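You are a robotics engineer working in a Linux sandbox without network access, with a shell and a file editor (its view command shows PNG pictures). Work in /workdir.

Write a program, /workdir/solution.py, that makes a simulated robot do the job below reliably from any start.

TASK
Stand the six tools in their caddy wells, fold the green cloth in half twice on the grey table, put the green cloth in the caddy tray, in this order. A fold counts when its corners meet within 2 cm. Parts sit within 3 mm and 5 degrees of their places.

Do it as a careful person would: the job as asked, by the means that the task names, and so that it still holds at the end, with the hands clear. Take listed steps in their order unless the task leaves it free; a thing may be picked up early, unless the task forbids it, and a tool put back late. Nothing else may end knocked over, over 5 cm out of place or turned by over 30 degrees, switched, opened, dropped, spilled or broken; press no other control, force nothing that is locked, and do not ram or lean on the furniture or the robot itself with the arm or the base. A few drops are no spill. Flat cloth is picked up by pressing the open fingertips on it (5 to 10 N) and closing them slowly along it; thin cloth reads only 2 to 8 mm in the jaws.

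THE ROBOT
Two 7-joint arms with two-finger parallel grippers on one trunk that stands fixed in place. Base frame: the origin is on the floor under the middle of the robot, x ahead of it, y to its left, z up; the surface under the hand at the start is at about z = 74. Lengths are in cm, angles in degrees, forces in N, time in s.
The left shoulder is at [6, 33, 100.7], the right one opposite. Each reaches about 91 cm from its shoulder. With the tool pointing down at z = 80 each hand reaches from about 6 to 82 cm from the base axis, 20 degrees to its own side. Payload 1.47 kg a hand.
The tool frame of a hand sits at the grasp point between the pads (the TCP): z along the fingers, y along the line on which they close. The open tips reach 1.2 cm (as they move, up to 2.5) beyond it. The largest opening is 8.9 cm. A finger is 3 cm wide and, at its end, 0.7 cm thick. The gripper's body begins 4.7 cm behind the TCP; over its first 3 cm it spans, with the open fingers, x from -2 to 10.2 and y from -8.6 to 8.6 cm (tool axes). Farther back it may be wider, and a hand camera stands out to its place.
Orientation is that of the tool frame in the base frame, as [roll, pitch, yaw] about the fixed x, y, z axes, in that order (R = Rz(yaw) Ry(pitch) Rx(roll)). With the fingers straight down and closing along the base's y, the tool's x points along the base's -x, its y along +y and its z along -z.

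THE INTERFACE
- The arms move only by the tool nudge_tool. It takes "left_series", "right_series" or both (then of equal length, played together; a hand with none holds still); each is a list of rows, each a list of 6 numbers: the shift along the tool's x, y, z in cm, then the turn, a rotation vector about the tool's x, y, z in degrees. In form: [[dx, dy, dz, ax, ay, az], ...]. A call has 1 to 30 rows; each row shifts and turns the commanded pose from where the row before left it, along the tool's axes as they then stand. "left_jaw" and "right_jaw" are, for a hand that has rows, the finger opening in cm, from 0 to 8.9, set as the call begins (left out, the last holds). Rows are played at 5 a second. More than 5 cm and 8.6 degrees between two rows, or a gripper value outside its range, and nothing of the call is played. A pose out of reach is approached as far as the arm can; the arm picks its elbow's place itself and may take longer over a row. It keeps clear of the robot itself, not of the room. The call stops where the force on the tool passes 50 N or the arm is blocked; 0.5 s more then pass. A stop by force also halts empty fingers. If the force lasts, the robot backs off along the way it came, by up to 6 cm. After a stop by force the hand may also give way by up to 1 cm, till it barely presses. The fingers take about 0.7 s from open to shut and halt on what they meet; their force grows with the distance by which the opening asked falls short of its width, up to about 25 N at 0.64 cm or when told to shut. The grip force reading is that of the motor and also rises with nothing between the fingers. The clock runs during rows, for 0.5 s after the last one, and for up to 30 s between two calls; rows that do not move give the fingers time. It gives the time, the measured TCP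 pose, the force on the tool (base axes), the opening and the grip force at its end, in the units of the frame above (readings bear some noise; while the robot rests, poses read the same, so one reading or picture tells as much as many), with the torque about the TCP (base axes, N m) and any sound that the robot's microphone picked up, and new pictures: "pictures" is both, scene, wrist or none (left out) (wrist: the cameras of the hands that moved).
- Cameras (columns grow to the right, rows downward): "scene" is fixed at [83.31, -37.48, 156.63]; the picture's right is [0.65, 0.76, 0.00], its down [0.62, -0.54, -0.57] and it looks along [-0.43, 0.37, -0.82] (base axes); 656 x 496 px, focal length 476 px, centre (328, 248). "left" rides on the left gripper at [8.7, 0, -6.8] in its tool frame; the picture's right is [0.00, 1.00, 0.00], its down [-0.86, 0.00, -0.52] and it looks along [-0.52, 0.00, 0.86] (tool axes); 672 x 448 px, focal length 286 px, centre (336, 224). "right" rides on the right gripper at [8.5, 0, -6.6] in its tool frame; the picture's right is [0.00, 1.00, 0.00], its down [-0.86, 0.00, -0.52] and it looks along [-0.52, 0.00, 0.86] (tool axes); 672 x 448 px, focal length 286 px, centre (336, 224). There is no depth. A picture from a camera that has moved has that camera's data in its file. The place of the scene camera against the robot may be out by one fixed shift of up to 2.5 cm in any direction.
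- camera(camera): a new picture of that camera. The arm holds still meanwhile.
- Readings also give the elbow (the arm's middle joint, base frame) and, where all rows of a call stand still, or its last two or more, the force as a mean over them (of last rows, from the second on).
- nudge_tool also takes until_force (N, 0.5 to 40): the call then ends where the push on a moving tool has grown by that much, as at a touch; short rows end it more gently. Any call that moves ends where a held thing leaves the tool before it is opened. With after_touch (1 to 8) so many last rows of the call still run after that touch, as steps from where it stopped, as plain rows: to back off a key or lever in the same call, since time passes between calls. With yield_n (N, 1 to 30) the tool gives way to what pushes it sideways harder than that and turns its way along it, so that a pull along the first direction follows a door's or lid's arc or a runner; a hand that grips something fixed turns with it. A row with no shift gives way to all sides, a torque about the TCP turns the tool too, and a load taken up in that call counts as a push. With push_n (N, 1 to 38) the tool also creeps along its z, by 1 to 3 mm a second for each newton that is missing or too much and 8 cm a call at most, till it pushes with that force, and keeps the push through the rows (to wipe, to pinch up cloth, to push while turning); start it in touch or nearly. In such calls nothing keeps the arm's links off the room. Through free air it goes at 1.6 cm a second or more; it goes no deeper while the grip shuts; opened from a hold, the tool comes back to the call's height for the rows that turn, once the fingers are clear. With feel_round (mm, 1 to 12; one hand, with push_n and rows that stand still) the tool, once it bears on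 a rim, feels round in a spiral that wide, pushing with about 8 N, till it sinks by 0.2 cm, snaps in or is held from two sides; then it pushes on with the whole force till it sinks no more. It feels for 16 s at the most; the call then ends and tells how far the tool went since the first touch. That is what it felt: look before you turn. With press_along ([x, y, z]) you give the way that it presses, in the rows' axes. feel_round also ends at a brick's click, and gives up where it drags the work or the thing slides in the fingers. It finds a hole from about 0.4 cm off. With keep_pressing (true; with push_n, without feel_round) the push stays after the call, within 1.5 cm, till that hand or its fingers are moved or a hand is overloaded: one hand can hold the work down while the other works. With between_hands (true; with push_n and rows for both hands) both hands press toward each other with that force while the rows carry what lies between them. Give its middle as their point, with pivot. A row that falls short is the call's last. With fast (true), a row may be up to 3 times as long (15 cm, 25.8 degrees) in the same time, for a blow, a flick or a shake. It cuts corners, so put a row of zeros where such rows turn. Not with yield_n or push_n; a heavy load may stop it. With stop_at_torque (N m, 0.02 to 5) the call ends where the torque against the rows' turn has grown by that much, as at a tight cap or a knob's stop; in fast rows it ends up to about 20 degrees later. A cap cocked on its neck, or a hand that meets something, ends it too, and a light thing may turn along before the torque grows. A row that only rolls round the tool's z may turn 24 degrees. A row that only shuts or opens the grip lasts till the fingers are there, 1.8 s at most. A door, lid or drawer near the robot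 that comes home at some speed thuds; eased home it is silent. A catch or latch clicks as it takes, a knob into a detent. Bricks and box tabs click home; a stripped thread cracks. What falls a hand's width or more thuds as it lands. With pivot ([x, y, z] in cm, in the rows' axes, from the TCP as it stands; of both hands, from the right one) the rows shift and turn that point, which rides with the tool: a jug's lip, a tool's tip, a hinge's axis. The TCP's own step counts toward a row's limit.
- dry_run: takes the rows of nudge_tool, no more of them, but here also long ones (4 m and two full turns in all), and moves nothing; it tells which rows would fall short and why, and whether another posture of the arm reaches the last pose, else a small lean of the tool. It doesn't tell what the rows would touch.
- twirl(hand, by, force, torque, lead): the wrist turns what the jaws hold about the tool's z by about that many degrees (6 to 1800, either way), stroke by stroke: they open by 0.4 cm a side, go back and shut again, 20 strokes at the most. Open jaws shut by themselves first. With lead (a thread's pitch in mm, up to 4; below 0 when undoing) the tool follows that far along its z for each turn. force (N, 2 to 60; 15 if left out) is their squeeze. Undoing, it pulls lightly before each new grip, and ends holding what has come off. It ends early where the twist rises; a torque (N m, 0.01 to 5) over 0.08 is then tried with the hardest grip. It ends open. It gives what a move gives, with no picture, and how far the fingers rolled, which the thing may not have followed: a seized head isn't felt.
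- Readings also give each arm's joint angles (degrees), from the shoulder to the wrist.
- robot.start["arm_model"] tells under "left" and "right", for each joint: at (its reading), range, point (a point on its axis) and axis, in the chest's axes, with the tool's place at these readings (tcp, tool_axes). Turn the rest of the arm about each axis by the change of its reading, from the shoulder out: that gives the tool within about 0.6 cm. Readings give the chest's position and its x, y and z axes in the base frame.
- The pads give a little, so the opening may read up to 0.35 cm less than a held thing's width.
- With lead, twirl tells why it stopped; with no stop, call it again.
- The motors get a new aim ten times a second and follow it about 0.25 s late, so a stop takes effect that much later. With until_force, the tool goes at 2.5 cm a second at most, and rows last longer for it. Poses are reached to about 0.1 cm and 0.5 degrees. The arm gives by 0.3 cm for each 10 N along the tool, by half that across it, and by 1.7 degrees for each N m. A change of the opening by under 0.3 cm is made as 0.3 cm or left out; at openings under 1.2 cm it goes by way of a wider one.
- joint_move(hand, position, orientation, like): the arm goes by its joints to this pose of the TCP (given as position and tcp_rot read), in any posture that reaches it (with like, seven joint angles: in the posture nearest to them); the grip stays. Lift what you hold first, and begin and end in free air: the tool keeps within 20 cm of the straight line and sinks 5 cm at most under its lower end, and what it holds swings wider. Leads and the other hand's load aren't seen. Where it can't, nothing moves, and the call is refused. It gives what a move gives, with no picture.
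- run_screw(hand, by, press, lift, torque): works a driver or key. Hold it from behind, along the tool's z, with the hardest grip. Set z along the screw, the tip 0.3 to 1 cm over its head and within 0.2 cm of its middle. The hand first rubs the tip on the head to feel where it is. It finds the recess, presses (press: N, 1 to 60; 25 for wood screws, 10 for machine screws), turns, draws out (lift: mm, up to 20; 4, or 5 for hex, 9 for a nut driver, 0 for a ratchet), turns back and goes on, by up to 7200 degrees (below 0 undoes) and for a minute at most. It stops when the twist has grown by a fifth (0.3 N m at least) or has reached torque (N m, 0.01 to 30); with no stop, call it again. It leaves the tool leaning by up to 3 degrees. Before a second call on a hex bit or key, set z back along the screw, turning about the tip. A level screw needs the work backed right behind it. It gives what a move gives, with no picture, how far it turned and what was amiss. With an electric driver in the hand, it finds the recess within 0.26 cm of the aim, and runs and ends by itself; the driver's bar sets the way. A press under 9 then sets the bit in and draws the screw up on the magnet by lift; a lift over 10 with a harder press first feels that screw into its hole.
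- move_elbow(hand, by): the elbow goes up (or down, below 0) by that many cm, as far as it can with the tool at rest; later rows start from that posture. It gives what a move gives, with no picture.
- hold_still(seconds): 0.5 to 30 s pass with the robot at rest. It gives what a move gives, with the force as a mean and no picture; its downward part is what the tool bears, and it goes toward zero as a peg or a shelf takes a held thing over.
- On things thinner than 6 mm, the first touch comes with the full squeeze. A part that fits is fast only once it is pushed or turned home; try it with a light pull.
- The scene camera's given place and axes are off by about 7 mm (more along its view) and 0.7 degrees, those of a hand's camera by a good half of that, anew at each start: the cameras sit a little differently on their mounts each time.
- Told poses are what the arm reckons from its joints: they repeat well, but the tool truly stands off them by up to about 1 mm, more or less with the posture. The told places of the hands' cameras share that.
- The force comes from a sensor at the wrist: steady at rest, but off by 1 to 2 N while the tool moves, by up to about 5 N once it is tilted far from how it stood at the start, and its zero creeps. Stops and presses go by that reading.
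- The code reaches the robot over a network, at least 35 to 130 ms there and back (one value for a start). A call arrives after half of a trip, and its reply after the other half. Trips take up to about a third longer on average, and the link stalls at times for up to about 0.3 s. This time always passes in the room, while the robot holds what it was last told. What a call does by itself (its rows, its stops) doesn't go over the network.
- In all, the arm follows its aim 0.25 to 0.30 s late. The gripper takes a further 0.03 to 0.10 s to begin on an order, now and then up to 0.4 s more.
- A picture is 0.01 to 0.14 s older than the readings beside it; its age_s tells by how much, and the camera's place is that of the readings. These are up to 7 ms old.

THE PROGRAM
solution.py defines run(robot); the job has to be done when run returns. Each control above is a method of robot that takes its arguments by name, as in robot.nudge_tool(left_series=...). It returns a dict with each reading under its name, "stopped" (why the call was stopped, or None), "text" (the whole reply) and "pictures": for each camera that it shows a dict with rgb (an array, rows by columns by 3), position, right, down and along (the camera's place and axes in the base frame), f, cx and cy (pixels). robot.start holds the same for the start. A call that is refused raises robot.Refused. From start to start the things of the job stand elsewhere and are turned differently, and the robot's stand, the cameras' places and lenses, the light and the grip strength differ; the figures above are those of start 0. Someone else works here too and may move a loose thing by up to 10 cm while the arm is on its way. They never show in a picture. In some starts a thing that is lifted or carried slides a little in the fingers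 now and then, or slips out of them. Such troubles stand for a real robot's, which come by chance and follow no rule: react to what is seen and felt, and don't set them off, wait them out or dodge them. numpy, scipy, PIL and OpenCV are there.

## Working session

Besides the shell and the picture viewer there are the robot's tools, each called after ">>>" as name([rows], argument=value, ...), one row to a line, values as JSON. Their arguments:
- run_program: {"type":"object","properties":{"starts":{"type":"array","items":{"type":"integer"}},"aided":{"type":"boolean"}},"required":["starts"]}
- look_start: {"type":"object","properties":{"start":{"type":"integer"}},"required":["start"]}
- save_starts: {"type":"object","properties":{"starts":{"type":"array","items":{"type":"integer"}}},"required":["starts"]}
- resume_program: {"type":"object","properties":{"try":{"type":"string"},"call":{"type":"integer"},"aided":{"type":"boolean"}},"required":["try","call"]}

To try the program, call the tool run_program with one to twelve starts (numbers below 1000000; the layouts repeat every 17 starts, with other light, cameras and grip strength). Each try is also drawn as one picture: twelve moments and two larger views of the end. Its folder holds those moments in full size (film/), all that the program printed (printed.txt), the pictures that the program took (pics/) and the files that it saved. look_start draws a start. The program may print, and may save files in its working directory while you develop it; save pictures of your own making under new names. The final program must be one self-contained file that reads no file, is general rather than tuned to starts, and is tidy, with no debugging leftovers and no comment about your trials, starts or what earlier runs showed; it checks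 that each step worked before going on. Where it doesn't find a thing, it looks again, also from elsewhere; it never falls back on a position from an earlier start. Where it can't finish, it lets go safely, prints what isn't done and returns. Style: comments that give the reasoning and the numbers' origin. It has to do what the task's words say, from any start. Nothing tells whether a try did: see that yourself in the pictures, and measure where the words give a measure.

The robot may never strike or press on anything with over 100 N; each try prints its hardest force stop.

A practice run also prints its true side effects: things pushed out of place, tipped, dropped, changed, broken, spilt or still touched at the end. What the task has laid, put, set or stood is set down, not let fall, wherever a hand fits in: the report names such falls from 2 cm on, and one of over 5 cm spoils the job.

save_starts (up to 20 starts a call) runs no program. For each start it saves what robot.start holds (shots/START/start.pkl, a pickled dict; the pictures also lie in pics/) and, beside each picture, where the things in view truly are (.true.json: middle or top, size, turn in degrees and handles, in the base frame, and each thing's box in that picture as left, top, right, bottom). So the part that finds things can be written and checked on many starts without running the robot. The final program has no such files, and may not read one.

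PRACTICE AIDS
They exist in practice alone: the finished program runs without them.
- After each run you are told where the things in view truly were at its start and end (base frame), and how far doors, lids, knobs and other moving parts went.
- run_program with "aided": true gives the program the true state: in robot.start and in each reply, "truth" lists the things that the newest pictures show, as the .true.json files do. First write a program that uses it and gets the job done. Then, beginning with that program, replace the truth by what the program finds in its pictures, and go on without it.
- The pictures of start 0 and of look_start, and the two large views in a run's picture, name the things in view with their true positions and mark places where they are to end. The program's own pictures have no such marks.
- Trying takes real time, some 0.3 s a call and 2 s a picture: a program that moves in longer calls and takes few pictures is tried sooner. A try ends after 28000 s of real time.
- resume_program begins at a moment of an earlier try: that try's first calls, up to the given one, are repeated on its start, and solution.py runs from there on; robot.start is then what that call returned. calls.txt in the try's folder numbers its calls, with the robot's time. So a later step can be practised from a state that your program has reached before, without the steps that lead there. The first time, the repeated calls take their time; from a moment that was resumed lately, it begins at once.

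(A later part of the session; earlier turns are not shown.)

>>> run_program(starts=[0,1,2,4,6,9,11,13], aided=true)

```text
start 0: the program ran to its end; ended at 147 s after 60 calls; force stops 0; side effects: cc cloth is still touched; picture: runs/006_start0/film.png
truly, at the start (base frame, cm): putty pot middle [41.5, 10.2, 76.9], turned -91.0 degrees; lens fluid bottle middle [42.1, 17.2, 77.4], turned -91.0 degrees; air blower middle [32.6, 14.3, 79.8], turned -91.0 degrees; red lens brush middle [32.2, 20.8, 78.8], turned -91.0 degrees; screen spray middle [33.0, 7.6, 79.5], turned -91.0 degrees; swab tube middle [41.2, 22.5, 78.5], turned -91.0 degrees; green cloth middle [52.0, -23.1, 75.6], its own corners [[56.9, -13.6, 74.1], [49.6, -18.9, 74.1], [45.6, -36.6, 74.1], [61.5, -19.9, 74.1]], 27% lying open; grey table top [63.5, -37.2, 74.0], turned -90.0 degrees; caddy tray top [37.4, 14.8, 74.4], turned -91.0 degrees; cleaning caddy middle [42.4, 14.7, 75.2], turned -91.0 degrees; thumb nut middle [51.3, 44.2, 83.6], turned -90.0 degrees; scrap tray middle [53.5, 35.5, 75.2], turned -90.0 degrees; battery cell middle [51.3, 47.1, 78.1], turned -90.0 degrees; contact lid middle [51.3, 50.5, 82.2], turned -90.0 degrees; cell frame middle [51.3, 50.5, 81.0], turned -90.0 degrees; scorched cell middle [51.3, 49.4, 78.1], turned -90.0 degrees
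truly, at the end (base frame, cm): putty pot middle [41.5, 10.2, 76.9], turned -91.0 degrees; lens fluid bottle middle [42.1, 17.2, 77.4], turned -91.0 degrees; air blower middle [32.6, 14.3, 79.8], turned -91.0 degrees; red lens brush middle [32.2, 20.8, 78.8], turned -91.0 degrees; screen spray middle [33.0, 7.6, 79.5], turned -91.0 degrees; swab tube middle [41.2, 22.5, 78.5], turned -91.0 degrees; green cloth middle [51.8, -28.9, 74.3], its own corners [[38.8, -44.5, 74.1], [40.3, -15.4, 77.2], [54.1, -13.1, 74.2], [53.5, -42.4, 74.9]], 69% lying open; grey table top [63.5, -37.2, 74.0], turned -90.0 degrees; cleaning caddy middle [42.4, 14.7, 75.2], turned -91.0 degrees
style 3
kite area 339 open 0.36 top 77.2 sides [12.4 16.2 19.7 25.1] diag [35.7  8.8]
stretch 27.0
triangle area 282 open 0.31 top 77.4 sides [14.4 29.3  7.6 23.3] diag [33.5 17.1]
stretch 23.3
laid area 326 open 0.35 top 78.7 sides [20.6 14.7  9.8 27.5] diag [23.5 20.3]
stretch 28.5
relaid area 674 open 0.7 top 75.7 sides [14.9 30.2 15.  29.4] diag [35.1 31.5]
LOST missed right at 60

start 1: the program ran to its end; ended at 161 s after 65 calls; force stops 0; side effects: none; picture: runs/006_start1/film.png
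truly, at the start (base frame, cm): putty pot middle [45.2, 3.5, 76.9], turned 52.0 degrees; lens fluid bottle middle [40.5, -1.7, 77.4], turned 52.0 degrees; air blower middle [49.8, -5.2, 79.8], turned 52.0 degrees; red lens brush middle [46.2, -10.6, 78.8], turned 52.0 degrees; screen spray middle [53.5, 0.4, 79.5], turned 52.0 degrees; swab tube middle [38.0, -6.5, 78.5], turned 52.0 degrees; green cloth middle [36.2, -38.8, 76.1], its own corners [[42.7, -30.0, 74.1], [33.1, -36.1, 74.1], [27.5, -49.4, 74.1], [42.8, -38.8, 74.2]], 19% lying open; grey table top [58.5, -47.2, 74.0], turned -90.0 degrees; caddy tray top [45.7, -2.7, 74.4], turned 52.0 degrees; cleaning caddy middle [41.8, 0.4, 75.2], turned 52.0 degrees; thumb nut middle [46.3, 34.2, 83.6], turned -90.0 degrees; scrap tray middle [48.5, 25.5, 75.2], turned -90.0 degrees; battery cell middle [46.3, 37.1, 78.1], turned -90.0 degrees; contact lid middle [46.3, 40.5, 82.2], turned -90.0 degrees; cell frame middle [46.3, 40.5, 81.0], turned -90.0 degrees; powerpack base middle [46.3, 40.5, 79.0], turned -90.0 degrees
truly, at the end (base frame, cm): putty pot middle [45.2, 3.5, 76.9], turned 52.0 degrees; air blower middle [49.8, -5.2, 79.8], turned 52.0 degrees; red lens brush middle [46.2, -10.6, 78.8], turned 52.0 degrees; screen spray middle [53.5, 0.4, 79.5], turned 52.0 degrees; swab tube middle [38.0, -6.5, 78.5], turned 52.0 degrees; green cloth middle [39.9, -42.4, 74.2], its own corners [[25.0, -55.6, 75.2], [52.9, -56.5, 74.1], [56.0, -27.3, 74.1], [25.6, -26.7, 74.2]], 97% lying open; grey table top [58.5, -47.2, 74.0], turned -90.0 degrees; caddy tray top [45.7, -2.7, 74.4], turned 52.0 degrees; cleaning caddy middle [41.8, 0.4, 75.2], turned 52.0 degrees
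style 0
kite area 278 open 0.29 top 77.7 sides [10.6  7.6 26.7 20.1] diag [27.7  7.2]
stretch 41.8
triangle area 551 open 0.56 top 77.4 sides [27.4 31.5 25.6 21.1] diag [ 9.2 38.7]
stretch 28.9
laid area 796 open 0.8 top 76.8 sides [28.3 25.4 31.7 18.6] diag [38.2 35.7]
stretch 29.3
relaid area 964 open 0.97 top 75.6 sides [30.2 29.9 30.6 30.1] diag [42.2 43.2]
stretch 28.2
relaid area 752 open 0.97 top 75.6 sides [28.9 27.9 29.4 30.4] diag [42.  40.4]

start 2: the program ran to its end; ended at 63 s after 27 calls; force stops 0; side effects: cc cloth is still touched; picture: runs/006_start2/film.png
truly, at the start (base frame, cm): putty pot middle [38.2, 14.7, 76.9], turned 87.0 degrees; lens fluid bottle middle [37.2, 7.7, 77.4], turned 87.0 degrees; air blower middle [46.9, 10.1, 79.8], turned 87.0 degrees; red lens brush middle [47.0, 3.6, 78.8], turned 87.0 degrees; screen spray middle [46.8, 16.8, 79.5], turned 87.0 degrees; swab tube middle [37.9, 2.4, 78.5], turned 87.0 degrees; green cloth middle [44.5, -22.7, 75.7], its own corners [[51.0, -13.9, 74.2], [42.4, -20.2, 74.1], [34.7, -29.7, 74.1], [54.2, -20.1, 74.1]], 25% lying open; grey table top [58.5, -42.2, 74.0], turned -90.0 degrees; caddy tray top [42.1, 9.9, 74.4], turned 87.0 degrees; cleaning caddy middle [37.1, 10.2, 75.2], turned 87.0 degrees; thumb nut middle [46.3, 39.2, 83.6], turned -90.0 degrees; scrap tray middle [48.5, 30.5, 75.2], turned -90.0 degrees; contact lid middle [46.3, 45.5, 82.2], turned -90.0 degrees; battery cell middle [46.3, 42.1, 78.1], turned -90.0 degrees; cell frame middle [46.3, 45.5, 81.0], turned -90.0 degrees
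truly, at the end (base frame, cm): putty pot middle [38.2, 14.7, 76.9], turned 87.0 degrees; lens fluid bottle middle [37.2, 7.7, 77.4], turned 87.0 degrees; air blower middle [46.9, 10.1, 79.8], turned 87.0 degrees; red lens brush middle [47.0, 3.6, 78.8], turned 87.0 degrees; screen spray middle [46.8, 16.8, 79.5], turned 87.0 degrees; swab tube middle [37.9, 2.4, 78.5], turned 87.0 degrees; green cloth middle [39.6, -39.8, 77.0], its own corners [[49.3, -47.1, 80.6], [43.5, -34.7, 74.1], [31.0, -25.3, 74.3], [43.0, -41.0, 74.1]], 27% lying open; grey table top [58.5, -42.2, 74.0], turned -90.0 degrees; caddy tray top [42.1, 9.9, 74.4], turned 87.0 degrees; cleaning caddy middle [37.1, 10.2, 75.2], turned 87.0 degrees; folded black t-shirt middle [43.1, -92.1, 74.9], turned -91.0 degrees; folded teal t-shirt middle [41.4, -92.6, 76.9], turned -89.0 degrees
style 0
kite area 335 open 0.34 top 79.3 sides [19.9 20.2 16.  20.3] diag [36.1  9.9]
LOST missed left at 27

start 4: the program ran to its end; ended at 148 s after 60 calls; force stops 0; side effects: cc cloth is still touched; picture: runs/006_start4/film.png
truly, at the start (base frame, cm): putty pot middle [38.0, -3.3, 76.9], turned -171.0 degrees; lens fluid bottle middle [45.0, -2.7, 77.4], turned -171.0 degrees; air blower middle [40.5, 6.2, 79.8], turned -171.0 degrees; red lens brush middle [46.9, 7.7, 78.8], turned -171.0 degrees; screen spray middle [34.0, 4.7, 79.5], turned -171.0 degrees; swab tube middle [50.1, -0.9, 78.5], turned -171.0 degrees; green cloth middle [44.2, -34.0, 75.8], its own corners [[51.1, -27.5, 74.1], [42.3, -30.9, 74.1], [36.5, -44.6, 74.1], [52.9, -31.3, 74.1]], 21% lying open; grey table top [63.5, -52.2, 74.0], turned -90.0 degrees; caddy tray top [41.8, 1.6, 74.4],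 turned -171.0 degrees; cleaning caddy middle [42.6, -3.4, 75.2], turned -171.0 degrees; thumb nut middle [51.3, 29.2, 83.6], turned -90.0 degrees; scrap tray middle [53.5, 20.5, 75.2], turned -90.0 degrees; battery cell middle [51.3, 32.1, 78.1], turned -90.0 degrees; contact lid middle [51.3, 35.5, 82.2], turned -90.0 degrees; cell frame middle [51.3, 35.5, 81.0], turned -90.0 degrees; scorched cell middle [51.3, 34.4, 78.1], turned -90.0 degrees
truly, at the end (base frame, cm): putty pot middle [38.0, -3.3, 76.9], turned -171.0 degrees; lens fluid bottle middle [45.0, -2.7, 77.4], turned -171.0 degrees; air blower middle [40.5, 6.2, 79.8], turned -171.0 degrees; red lens brush middle [46.9, 7.7, 78.8], turned -171.0 degrees; screen spray middle [34.0, 4.7, 79.5], turned -171.0 degrees; swab tube middle [50.1, -0.9, 78.5], turned -171.0 degrees; green cloth middle [47.3, -37.1, 74.5], its own corners [[60.2, -54.5, 74.2], [31.6, -47.6, 74.9], [38.5, -21.7, 74.5], [56.6, -30.2, 74.1]], 79% lying open; caddy tray top [41.8, 1.6, 74.4], turned -171.0 degrees; cleaning caddy middle [42.6, -3.4, 75.2], turned -171.0 degrees
style 1
kite area 200 open 0.22 top 78.6 sides [ 8.9  5.8 27.2 21.8] diag [28.9 11.3]
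stretch 20.5
triangle area 358 open 0.38 top 78.0 sides [14.  20.  20.3 12.8] diag [25.7 19.4]
stretch 18.7
laid area 704 open 0.73 top 77.0 sides [23.6 29.8 12.  23.7] diag [33.8 29.1]
stretch 23.7
relaid area 780 open 0.81 top 76.8 sides [24.4 29.2 28.3 19.6] diag [39.7 30.4]
LOST missed right at 60

start 6: the program ran to its end; ended at 42 s after 18 calls; force stops 0; side effects: none; picture: runs/006_start6/film.png
truly, at the start (base frame, cm): putty pot middle [44.4, 12.8, 76.9], turned 122.0 degrees; lens fluid bottle middle [47.6, 6.6, 77.4], turned 122.0 degrees; air blower middle [54.1, 14.2, 79.8], turned 122.0 degrees; red lens brush middle [58.0, 8.9, 78.8], turned 122.0 degrees; screen spray middle [50.2, 19.6, 79.5], turned 122.0 degrees; swab tube middle [51.3, 2.6, 78.5], turned 122.0 degrees; green cloth middle [44.3, -29.9, 75.6], its own corners [[51.2, -20.2, 74.1], [43.2, -25.9, 74.1], [33.8, -39.2, 74.1], [49.8, -34.7, 74.1]], 24% lying open; grey table top [63.5, -42.2, 74.0], turned -90.0 degrees; caddy tray top [50.3, 11.2, 74.4], turned 122.0 degrees; cleaning caddy middle [46.1, 8.6, 75.2], turned 122.0 degrees; thumb nut middle [51.3, 39.2, 83.6], turned -90.0 degrees; scrap tray middle [53.5, 30.5, 75.2], turned -90.0 degrees; battery cell middle [51.3, 42.1, 78.1], turned -90.0 degrees; contact lid middle [51.3, 45.5, 82.2], turned -90.0 degrees; cell frame middle [51.3, 45.5, 81.0], turned -90.0 degrees; scorched cell middle [51.3, 44.4, 78.1], turned -90.0 degrees
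truly, at the end (base frame, cm): putty pot middle [44.4, 12.8, 76.9], turned 122.0 degrees; lens fluid bottle middle [47.6, 6.6, 77.4], turned 122.0 degrees; air blower middle [54.1, 14.2, 79.8], turned 122.0 degrees; red lens brush middle [58.0, 8.9, 78.8], turned 122.0 degrees; screen spray middle [50.2, 19.6, 79.5], turned 122.0 degrees; swab tube middle [51.3, 2.6, 78.5], turned 122.0 degrees; green cloth middle [42.2, -40.6, 75.4], its own corners [[56.9, -41.8, 74.1], [49.9, -44.2, 74.1], [25.8, -39.5, 74.1], [35.9, -44.9, 74.1]], 31% lying open; grey table top [63.5, -42.2, 74.0], turned -90.0 degrees; caddy tray top [50.3, 11.2, 74.4], turned 122.0 degrees; cleaning caddy middle [46.1, 8.6, 75.2], turned 122.0 degrees
style 1
kite area 301 open 0.3 top 80.6 sides [21.6  8.1 24.5 11.5] diag [31.3 13.9]
LOST missed right at 18

start 9: the program ran to its end; ended at 157 s after 65 calls; force stops 0; side effects: none; picture: runs/006_start9/film.png
truly, at the start (base frame, cm): putty pot middle [38.2, 2.9, 76.9], turned 152.0 degrees; lens fluid bottle middle [44.2, -0.8, 77.4], turned 152.0 degrees; air blower middle [46.0, 9.0, 79.8], turned 152.0 degrees; red lens brush middle [52.0, 6.5, 78.8], turned 152.0 degrees; screen spray middle [39.8, 11.7, 79.5], turned 152.0 degrees; swab tube middle [49.4, -2.3, 78.5], turned 152.0 degrees; green cloth middle [42.0, -30.6, 75.6], its own corners [[47.5, -22.4, 74.1], [38.0, -27.1, 74.1], [32.3, -38.1, 74.1], [48.2, -32.2, 74.5]], 23% lying open; grey table top [58.5, -47.2, 74.0], turned -90.0 degrees; caddy tray top [44.2, 4.6, 74.4], turned 152.0 degrees; cleaning caddy middle [41.9, 0.1, 75.2], turned 152.0 degrees; thumb nut middle [46.3, 34.2, 83.6], turned -90.0 degrees; scrap tray middle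 [48.5, 25.5, 75.2], turned -90.0 degrees; battery cell middle [46.3, 37.1, 78.1], turned -90.0 degrees; contact lid middle [46.3, 40.5, 82.2], turned -90.0 degrees; cell frame middle [46.3, 40.5, 81.0], turned -90.0 degrees; powerpack base middle [46.3, 40.5, 79.0], turned -90.0 degrees
truly, at the end (base frame, cm): putty pot middle [38.2, 2.9, 76.9], turned 152.0 degrees; lens fluid bottle middle [44.2, -0.8, 77.4], turned 152.0 degrees; air blower middle [46.0, 9.0, 79.8], turned 152.0 degrees; red lens brush middle [52.0, 6.5, 78.8], turned 152.0 degrees; screen spray middle [39.8, 11.7, 79.5], turned 152.0 degrees; swab tube middle [49.4, -2.3, 78.5], turned 152.0 degrees; green cloth middle [39.8, -41.8, 74.2], its own corners [[55.9, -56.9, 74.1], [25.6, -56.8, 74.2], [24.1, -26.7, 74.1], [52.8, -28.0, 74.1]], 97% lying open; grey table top [58.5, -47.2, 74.0], turned -90.0 degrees; caddy tray top [44.2, 4.6, 74.4], turned 152.0 degrees; cleaning caddy middle [41.9, 0.1, 75.2], turned 152.0 degrees
style 2
kite area 334 open 0.34 top 78.6 sides [20.4 14.2 21.9 16.9] diag [35.9  9.1]
stretch 33.7
triangle area 580 open 0.57 top 77.4 sides [10.8 22.2 29.8 25.3] diag [25.7 11.5]
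stretch 26.5
laid area 819 open 0.8 top 76.8 sides [31.4 25.1 29.1 22.6] diag [40.3 36.5]
stretch 29.0
relaid area 969 open 0.95 top 76.6 sides [30.4 26.4 29.7 30.3] diag [42.  40.4]
stretch 29.4
relaid area 979 open 0.97 top 75.2 sides [29.1 30.3 30.1 28.7] diag [43.9 39.6]

start 11: the program ran to its end; ended at 150 s after 60 calls; force stops 0; side effects: cc caddy is still touched; cc cloth is still touched; picture: runs/006_start11/film.png
truly, at the start (base frame, cm): putty pot middle [41.2, 14.5, 76.9], turned 105.0 degrees; lens fluid bottle middle [42.5, 7.6, 77.4], turned 105.0 degrees; air blower middle [50.9, 12.9, 79.8], turned 105.0 degrees; red lens brush middle [53.0, 6.8, 78.8], turned 105.0 degrees; screen spray middle [48.7, 19.3, 79.5], turned 105.0 degrees; swab tube middle [44.8, 2.7, 78.5], turned 105.0 degrees; green cloth middle [42.4, -24.7, 75.7], its own corners [[51.2, -17.4, 74.2], [42.1, -21.3, 74.1], [31.2, -32.2, 74.1], [48.6, -29.1, 74.1]], 20% lying open; grey table top [58.5, -42.2, 74.0], turned -90.0 degrees; caddy tray top [46.4, 11.2, 74.4], turned 105.0 degrees; cleaning caddy middle [41.6, 10.0, 75.2], turned 105.0 degrees; thumb nut middle [46.3, 39.2, 83.6], turned -90.0 degrees; scrap tray middle [48.5, 30.5, 75.2], turned -90.0 degrees; contact lid middle [46.3, 45.5, 82.2], turned -90.0 degrees; battery cell middle [46.3, 42.1, 78.1], turned -90.0 degrees; cell frame middle [46.3, 45.5, 81.0], turned -90.0 degrees; scorched cell middle [46.3, 44.4, 78.1], turned -90.0 degrees
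truly, at the end (base frame, cm): putty pot middle [41.3, 14.5, 76.9], turned 108.0 degrees; lens fluid bottle middle [43.0, 7.7, 77.4], turned 108.0 degrees; air blower middle [51.1, 13.5, 79.8], turned 108.0 degrees; swab tube middle [45.6, 3.0, 78.5], turned 108.0 degrees; green cloth middle [39.1, -14.7, 74.9], its own corners [[36.0, -23.1, 74.1], [29.4, -9.0, 75.0], [30.4, -21.4, 74.9], [57.0, -15.5, 75.3]], 45% lying open; caddy tray top [46.7, 11.5, 74.4], turned 108.0 degrees; cleaning caddy middle [41.9, 10.0, 75.2], turned 108.0 degrees; scrap tray middle [48.5, 30.5, 75.2], turned -90.0 degrees
style 2
kite area 264 open 0.27 top 79.0 sides [16.5  8.2 23.9 14.8] diag [28.2  9.9]
stretch 33.4
triangle area 650 open 0.66 top 77.8 sides [23.3 30.8 26.8 17.4] diag [38.6 15. ]
stretch 26.3
laid area 670 open 0.67 top 77.1 sides [30.  20.4 26.9 12. ] diag [33.8 31.1]
stretch 27.8
relaid area 473 open 0.46 top 77.7 sides [23.  15.1 12.6 27.3] diag [ 5.1 28.3]
LOST missed left at 60

start 13: the program ran to its end; ended at 150 s after 60 calls; force stops 0; side effects: cc cloth is still touched; picture: runs/006_start13/film.png
truly, at the start (base frame, cm): putty pot middle [37.7, 6.9, 76.9], turned 159.0 degrees; lens fluid bottle middle [44.1, 3.9, 77.4], turned 159.0 degrees; air blower middle [44.8, 13.8, 79.8], turned 159.0 degrees; red lens brush middle [51.0, 11.9, 78.8], turned 159.0 degrees; screen spray middle [38.3, 15.8, 79.5], turned 159.0 degrees; swab tube middle [49.4, 2.9, 78.5], turned 159.0 degrees; green cloth middle [34.7, -22.5, 75.9], its own corners [[43.0, -15.4, 74.5], [32.5, -19.7, 74.1], [26.1, -32.0, 74.1], [43.0, -21.2, 74.1]], 23% lying open; grey table top [58.5, -42.2, 74.0], turned -90.0 degrees; caddy tray top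 [43.5, 9.2, 74.4], turned 159.0 degrees; cleaning caddy middle [41.6, 4.5, 75.2], turned 159.0 degrees; thumb nut middle [46.3, 39.2, 83.6], turned -90.0 degrees; scrap tray middle [48.5, 30.5, 75.2], turned -90.0 degrees; contact lid middle [46.3, 45.5, 82.2], turned -90.0 degrees; cell frame middle [46.3, 45.5, 81.0], turned -90.0 degrees; powerpack base middle [46.3, 45.5, 79.0], turned -90.0 degrees
truly, at the end (base frame, cm): air blower middle [44.8, 13.8, 79.8], turned 159.0 degrees; green cloth middle [49.4, -40.4, 75.0], its own corners [[57.7, -57.0, 74.1], [47.3, -31.3, 74.1], [48.8, -30.8, 74.1], [38.5, -47.4, 74.9]], 36% lying open; grey table top [58.5, -42.2, 74.0], turned -90.0 degrees; cleaning caddy middle [41.6, 4.5, 75.2], turned 159.0 degrees; orange t-shirt middle [83.7, -42.9, 78.4], its own corners (two of the hem, then the upper outer ends) [[74.3, -43.7, 74.3], [84.7, -41.1, 74.2], [75.6, -55.8, 75.2], [76.8, -37.0, 74.1]], the middle of its top edge [94.7, -46.1, 74.5], 12% lying open
style 3
kite area 297 open 0.31 top 78.1 sides [14.7  5.3 25.9 20.1] diag [31.2 10.3]
stretch 32.1
triangle area 528 open 0.53 top 77.2 sides [23.3 22.6 23.3 27.3] diag [39.7  4.9]
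stretch 24.0
laid area 565 open 0.57 top 76.8 sides [24.1 29.4  8.9 27.2] diag [32.4 31.1]
stretch 33.9
relaid area 367 open 0.38 top 77.7 sides [22.6 28.9  2.1 18.4] diag [27.9 17.6]
LOST missed left at 60
```

```bash
cd /workdir; ls -l --time-style=full-iso runs/006_start*/log.txt runs/006_start*/solution.py | awk '{print $7,$9}' | cut -c1-8,19-; python3 dev/t_out.py 6 0.8 '006_start[0149]::rh' ; cp viz/a.png viz/b.png; python3 dev/t_out.py 6 0.8 '006_start1[13]::rh' '006_start[26]::rh'
```

```text
14:46:39 runs/006_start0/log.txt
14:37:15 runs/006_start0/solution.py
14:47:05 runs/006_start1/log.txt
14:36:46 runs/006_start1/solution.py
14:46:52 runs/006_start11/log.txt
14:36:46 runs/006_start11/solution.py
14:48:13 runs/006_start13/log.txt
14:36:45 runs/006_start13/solution.py
14:40:34 runs/006_start2/log.txt
14:36:47 runs/006_start2/solution.py
14:47:06 runs/006_start4/log.txt
14:36:46 runs/006_start4/solution.py
14:39:19 runs/006_start6/log.txt
14:37:15 runs/006_start6/solution.py
14:47:03 runs/006_start9/log.txt
14:36:47 runs/006_start9/solution.py
21
14
```

View /workdir/viz/b.png

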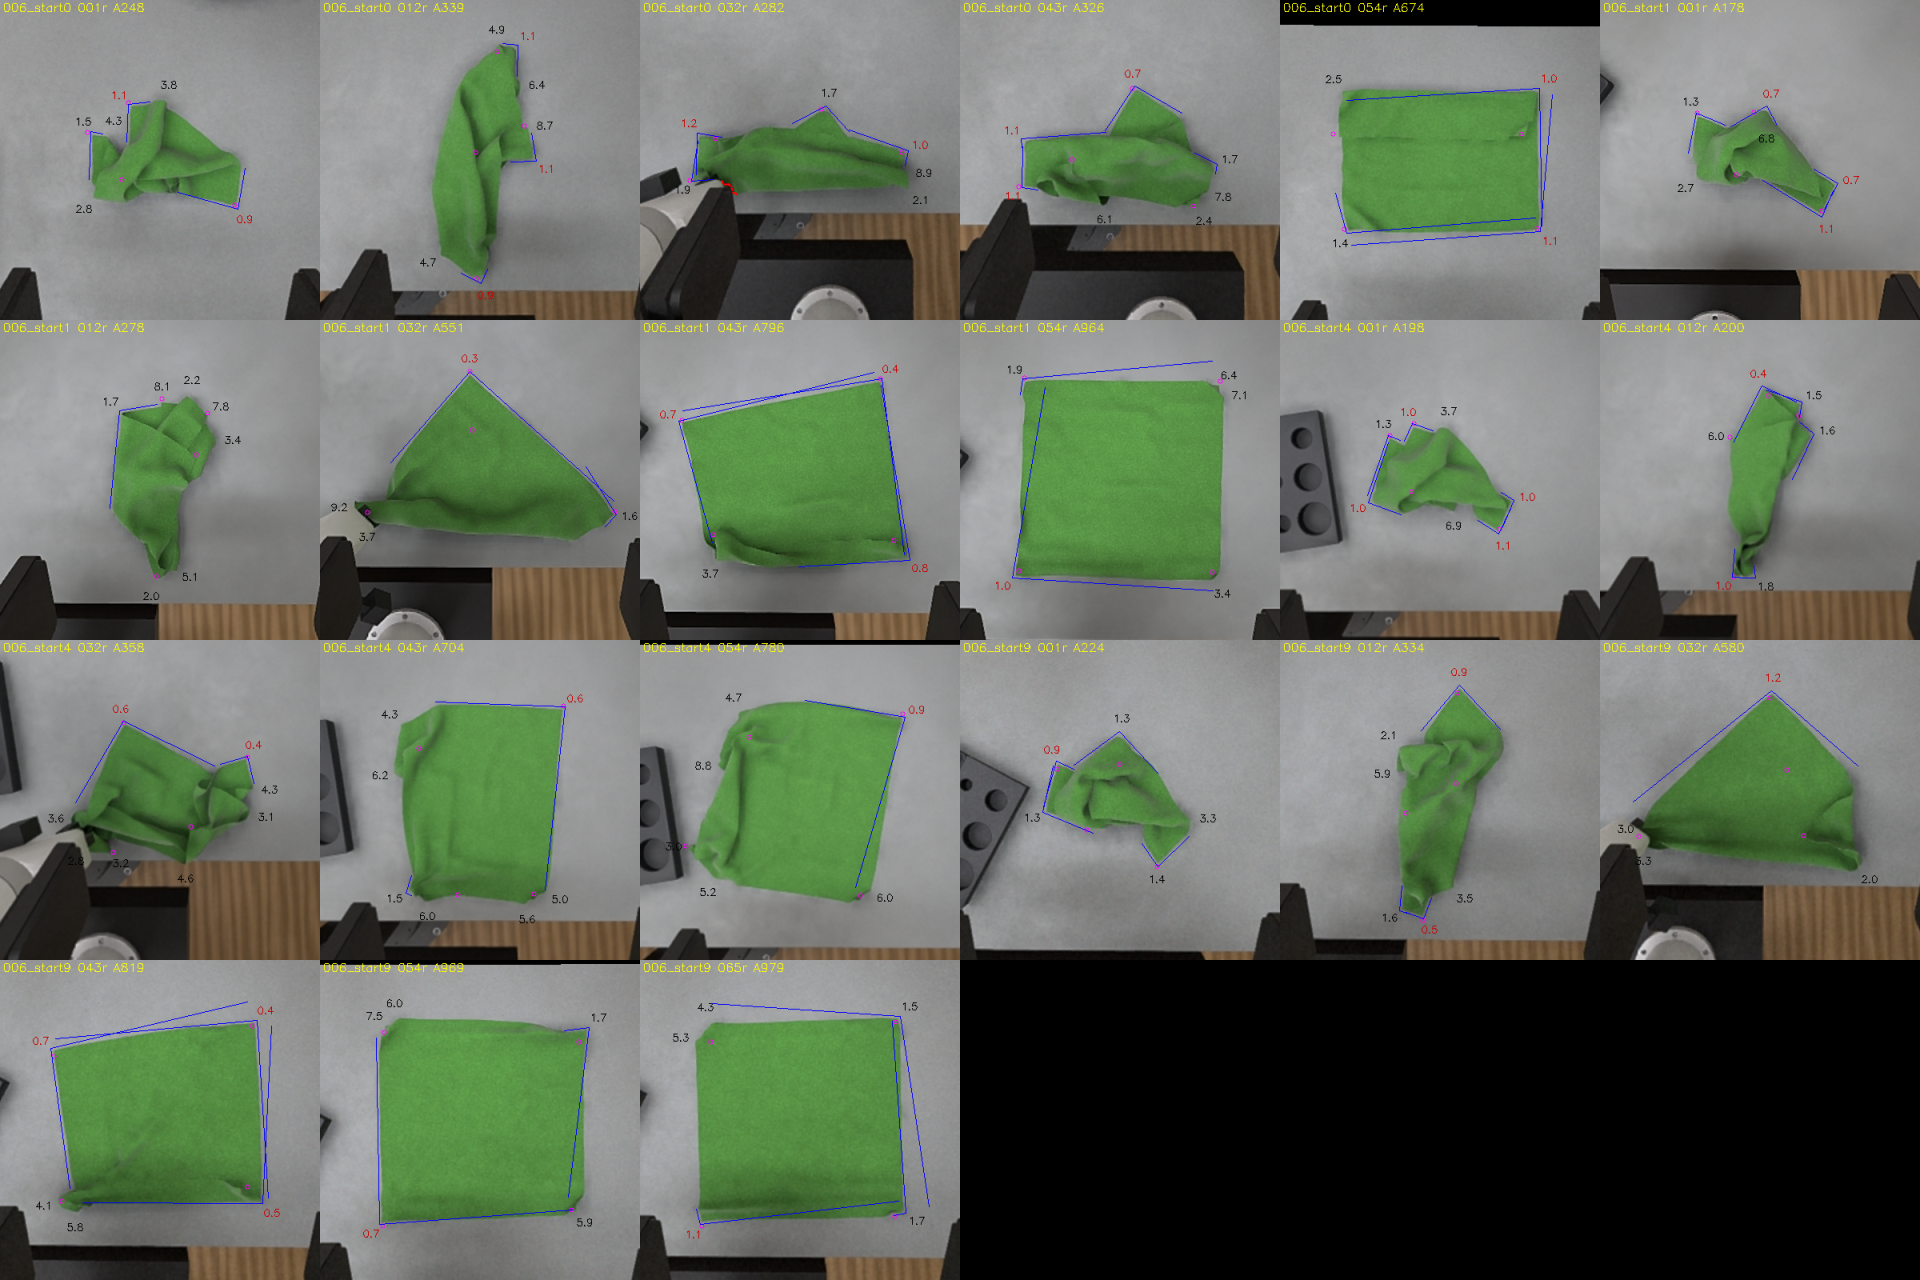

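```bash
cd /workdir && ls -la . src dev runs | head -100 && cat src/motion.py
```

```text
.:
total 60
drwxr-xr-x  9 agent agent  4096 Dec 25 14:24 .
drwxr-xr-x 22 root  root   4096 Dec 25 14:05 ..
drwxr-xr-x  2 agent agent  4096 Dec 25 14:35 dev
drwxr-xr-x  2 agent agent  4096 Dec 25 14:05 pics
drwxr-xr-x 16 agent agent  4096 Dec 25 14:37 runs
drwxr-xr-x 19 agent agent  4096 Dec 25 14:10 shots
-rw-r--r--  1 agent agent 23872 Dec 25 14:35 solution.py
drwxr-xr-x  2 agent agent  4096 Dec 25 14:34 src
drwxr-xr-x  3 agent agent  4096 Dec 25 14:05 start0
drwxr-xr-x  2 agent agent  4096 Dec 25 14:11 viz

dev:
total 60
drwxr-xr-x 2 agent agent 4096 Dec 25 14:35 .
drwxr-xr-x 9 agent agent 4096 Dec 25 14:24 ..
-rw-r--r-- 1 agent agent 4429 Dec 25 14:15 base0.py
-rw-r--r-- 1 agent agent 2333 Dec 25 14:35 logger.py
-rw-r--r-- 1 agent agent  655 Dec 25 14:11 overview.py
-rw-r--r-- 1 agent agent 1349 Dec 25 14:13 p1.py
-rw-r--r-- 1 agent agent  788 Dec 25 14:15 p2.py
-rw-r--r-- 1 agent agent 2829 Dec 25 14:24 p3.py
-rw-r--r-- 1 agent agent 7380 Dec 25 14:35 p4.py
-rw-r--r-- 1 agent agent  673 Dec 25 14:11 sheet.py
-rw-r--r-- 1 agent agent 1478 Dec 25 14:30 show.py
-rw-r--r-- 1 agent agent 1325 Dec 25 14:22 t_col.py
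-rw-r--r-- 1 agent agent 2577 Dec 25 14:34 t_out.py

runs:
total 64
drwxr-xr-x 16 agent agent 4096 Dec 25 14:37 .
drwxr-xr-x  9 agent agent 4096 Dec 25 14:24 ..
drwxr-xr-x  3 agent agent 4096 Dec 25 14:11 002_start3
drwxr-xr-x  4 agent agent 4096 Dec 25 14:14 003_start0
drwxr-xr-x  4 agent agent 4096 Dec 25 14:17 004_start0
drwxr-xr-x  4 agent agent 4096 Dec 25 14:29 005_start0
drwxr-xr-x  4 agent agent 4096 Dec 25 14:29 005_start2
drwxr-xr-x  4 agent agent 4096 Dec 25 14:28 005_start7
drwxr-xr-x  4 agent agent 4096 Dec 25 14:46 006_start0
drwxr-xr-x  4 agent agent 4096 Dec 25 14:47 006_start1
drwxr-xr-x  4 agent agent 4096 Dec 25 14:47 006_start11
drwxr-xr-x  4 agent agent 4096 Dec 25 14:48 006_start13
drwxr-xr-x  4 agent agent 4096 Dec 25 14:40 006_start2
drwxr-xr-x  4 agent agent 4096 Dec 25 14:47 006_start4
drwxr-xr-x  4 agent agent 4096 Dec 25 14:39 006_start6
drwxr-xr-x  4 agent agent 4096 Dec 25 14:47 006_start9

src:
total 28
drwxr-xr-x 2 agent agent 4096 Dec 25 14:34 .
drwxr-xr-x 9 agent agent 4096 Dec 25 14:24 ..
-rw-r--r-- 1 agent agent 5151 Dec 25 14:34 cloth_see.py
-rw-r--r-- 1 agent agent 6958 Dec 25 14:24 motion.py
-rw-r--r-- 1 agent agent 2050 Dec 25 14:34 view.py
import itertools

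import cv2
import numpy as np
from scipy import ndimage
from scipy.optimize import least_squares
from scipy.spatial.transform import Rotation

# ---------------------------------------------------------------------------
# Moving the hands
#
# A pose is [x, y, z, yaw, lean_x, lean_y]: the place of the shut fingertips,
# the hand's turn about the vertical (0: camera toward the robot, fingers
# closing along y) and the degrees by which the fingers point toward +x and +y.
# ---------------------------------------------------------------------------

HANDS = ("left", "right")
SHOULDER = {"left": np.array([6.0, 33.0, 100.7]), "right": np.array([6.0, -33.0, 100.7])}
SIDE = {"left": 1, "right": -1}
TIP = 2.5    # the shut fingertips lie this far beyond the TCP
OPEN = 8.9   # the largest opening


class GiveUp(Exception):
    """A step can't be finished; the text says why."""


def unit(v):
    v = np.asarray(v, float)
    return v / (np.linalg.norm(v) + 1e-12)


def heading(v):
    return np.degrees(np.arctan2(v[1], v[0]))


def towards(degrees):
    return np.array([np.cos(np.radians(degrees)), np.sin(np.radians(degrees))])


def across(v):
    """v turned a quarter to the left."""
    return np.array([-v[1], v[0]])


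def wrap(degrees, period=360.0):
    return (degrees + period / 2) % period - period / 2


def dist(a, b):
    return float(np.linalg.norm(np.asarray(a) - np.asarray(b)))


def pose(xy, z, yaw, lean=(0.0, 0.0)):
    return np.array([xy[0], xy[1], z, yaw, lean[0], lean[1]], float)


def at_height(p, z):
    return pose(p, z, p[3], p[4:])


def axes(p):
    """The tool's axes (columns) at a pose."""
    lean = Rotation.from_rotvec([p[5], -p[4], 0.0], degrees=True)
    return (lean * Rotation.from_euler("z", p[3], degrees=True)).as_matrix() @ np.diag([-1.0, 1.0, -1.0])


def reach_left_over(hand, p):
    """How much farther (cm) the arm could stretch at this pose.

    From the arm model: the wrist joint lies 24.7 cm behind the TCP and 7.6 cm
    off the tool's axis, and comes at most 64.9 cm from the shoulder.
    """
    z = axes(p)[:, 2]
    to_shoulder = SHOULDER[hand] - (p[:3] - (TIP + 24.7) * z)
    along = to_shoulder @ z
    return 64.9 - np.hypot(along, np.linalg.norm(to_shoulder - along * z) - 7.6)


def free_yaw(hand, xy, yaw):
    """The yaw, give or take full turns, as the last joint can do it, and its room (degrees).

    That joint is at its stop where the camera points back along the arm.
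    """
    arm = heading(np.asarray(xy[:2]) - SHOULDER[hand][:2])
    turn = (SIDE[hand] * (yaw - arm)) % 360
    return arm + SIDE[hand] * turn, 180 - abs(turn - 180)


def in_reach(hand, p, spare=2.5):
    """The pose, leant away from the shoulder no more than the arm needs to get there."""
    outward = unit(p[:2] - SHOULDER[hand][:2])
    for lean in range(0, 42, 2):
        q = pose(p, p[2], p[3], p[4:] + lean * outward)
        if reach_left_over(hand, q) >= spare:
            break
    return q


class Arms:
    """Both arms, moved by poses in the base frame."""

    def __init__(self, robot):
        self.robot = robot
        self.reading = robot.start

    def call(self, control, **arguments):
        self.reading = getattr(self.robot, control)(**arguments)
        return self.reading

    def tool_axes(self, hand):
        return Rotation.from_euler("xyz", self.reading[hand + "_tcp_rot"], degrees=True).as_matrix()

    def tcp(self, hand):
        return np.array(self.reading[hand + "_position"], float)

    def gap(self, hand):
        return self.reading[hand + "_finger_gap"]

    def force(self, hand):
        return np.array(self.reading[hand + "_force"], float)

    def pose(self, hand):
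        R = self.tool_axes(hand)
        lean = unit(R[:2, 2]) * np.degrees(np.arccos(np.clip(-R[2, 2], -1, 1)))
        upright = Rotation.from_rotvec([-lean[1], lean[0], 0.0], degrees=True).as_matrix() @ R
        # The last joint reads 180 less than the hand's turn against the arm, which tells the full turns.
        tip = self.tcp(hand) + TIP * R[:, 2]
        arm = heading(tip[:2] - SHOULDER[hand][:2])
        rough = arm + SIDE[hand] * (self.reading[hand + "_joint angles"][6] + 180)
        return pose(tip, tip[2], rough + wrap(heading(-upright[:2, 0]) - rough), lean)

    def move(self, step=4.0, turn=8.0, jaw=None, rest=0, look=False, **options):
        """Take the hands (left=, right=: a pose or a list of poses) along their ways together.

        A row is at most `step` cm and `turn` degrees long; `rest` rows stand
        still at the end. Returns whether the move ran to its end.
        """
        ways = {h: np.vstack([self.pose(h), options.pop(h)]) for h in HANDS if h in options}
        legs = np.max([self._leg_rows(way, step, turn) for way in ways.values()], axis=0)
        marks = np.r_[0.0, np.cumsum(np.maximum(legs, 1e-3))]
        count = int(np.ceil(marks[-1]))
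        times = np.linspace(0, marks[-1], count + 1)
        if step > 1.5 and "until_force" not in options:
            # A short first and last row keep held things from swinging and the arm from lagging.
            count += 1
            times = np.r_[0.0, (np.arange(1, count) - 0.5) / (count - 1), 1.0] * marks[-1]
        rows = {}
        for hand, way in ways.items():
            poses = np.column_stack([np.interp(times, marks, column) for column in way.T])
            rows[hand] = [self._row(a, b) for a, b in zip(poses, poses[1:])] + [[0.0] * 6] * rest
        for first in range(0, count + rest, 30):
            arguments = dict(options)
            for hand in rows:
                arguments[hand + "_series"] = rows[hand][first:first + 30]
                opening = jaw.get(hand) if isinstance(jaw, dict) else jaw
                if opening is not None and first == 0:
                    arguments[hand + "_jaw"] = float(opening)
            if look and first + 30 >= count + rest:
                arguments["pictures"] = "wrist"
            if self.call("nudge_tool", **arguments)["stopped"]:
                return False
        return True

    def stay(self, hands, rows=1, jaw=None, **options):
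        """Rows that stand still: for the fingers, for pressing or for a mean of the force."""
        for hand in hands:
            options[hand + "_series"] = [[0.0] * 6] * rows
            if jaw is not None:
                options[hand + "_jaw"] = float(jaw)
        return not self.call("nudge_tool", **options)["stopped"]

    @staticmethod
    def _leg_rows(way, step, turn):
        change = np.diff(way, axis=0)
        angle = np.abs(change[:, 3]) + np.linalg.norm(change[:, 4:], axis=1)
        return np.maximum(np.linalg.norm(change[:, :3], axis=1) / step, angle / turn)

    @staticmethod
    def _row(a, b):
        Ra, Rb = axes(a), axes(b)
        shift = Ra.T @ ((b[:3] - TIP * Rb[:, 2]) - (a[:3] - TIP * Ra[:, 2]))
        return [float(v) for v in np.r_[shift, Rotation.from_matrix(Ra.T @ Rb).as_rotvec(degrees=True)]]
```

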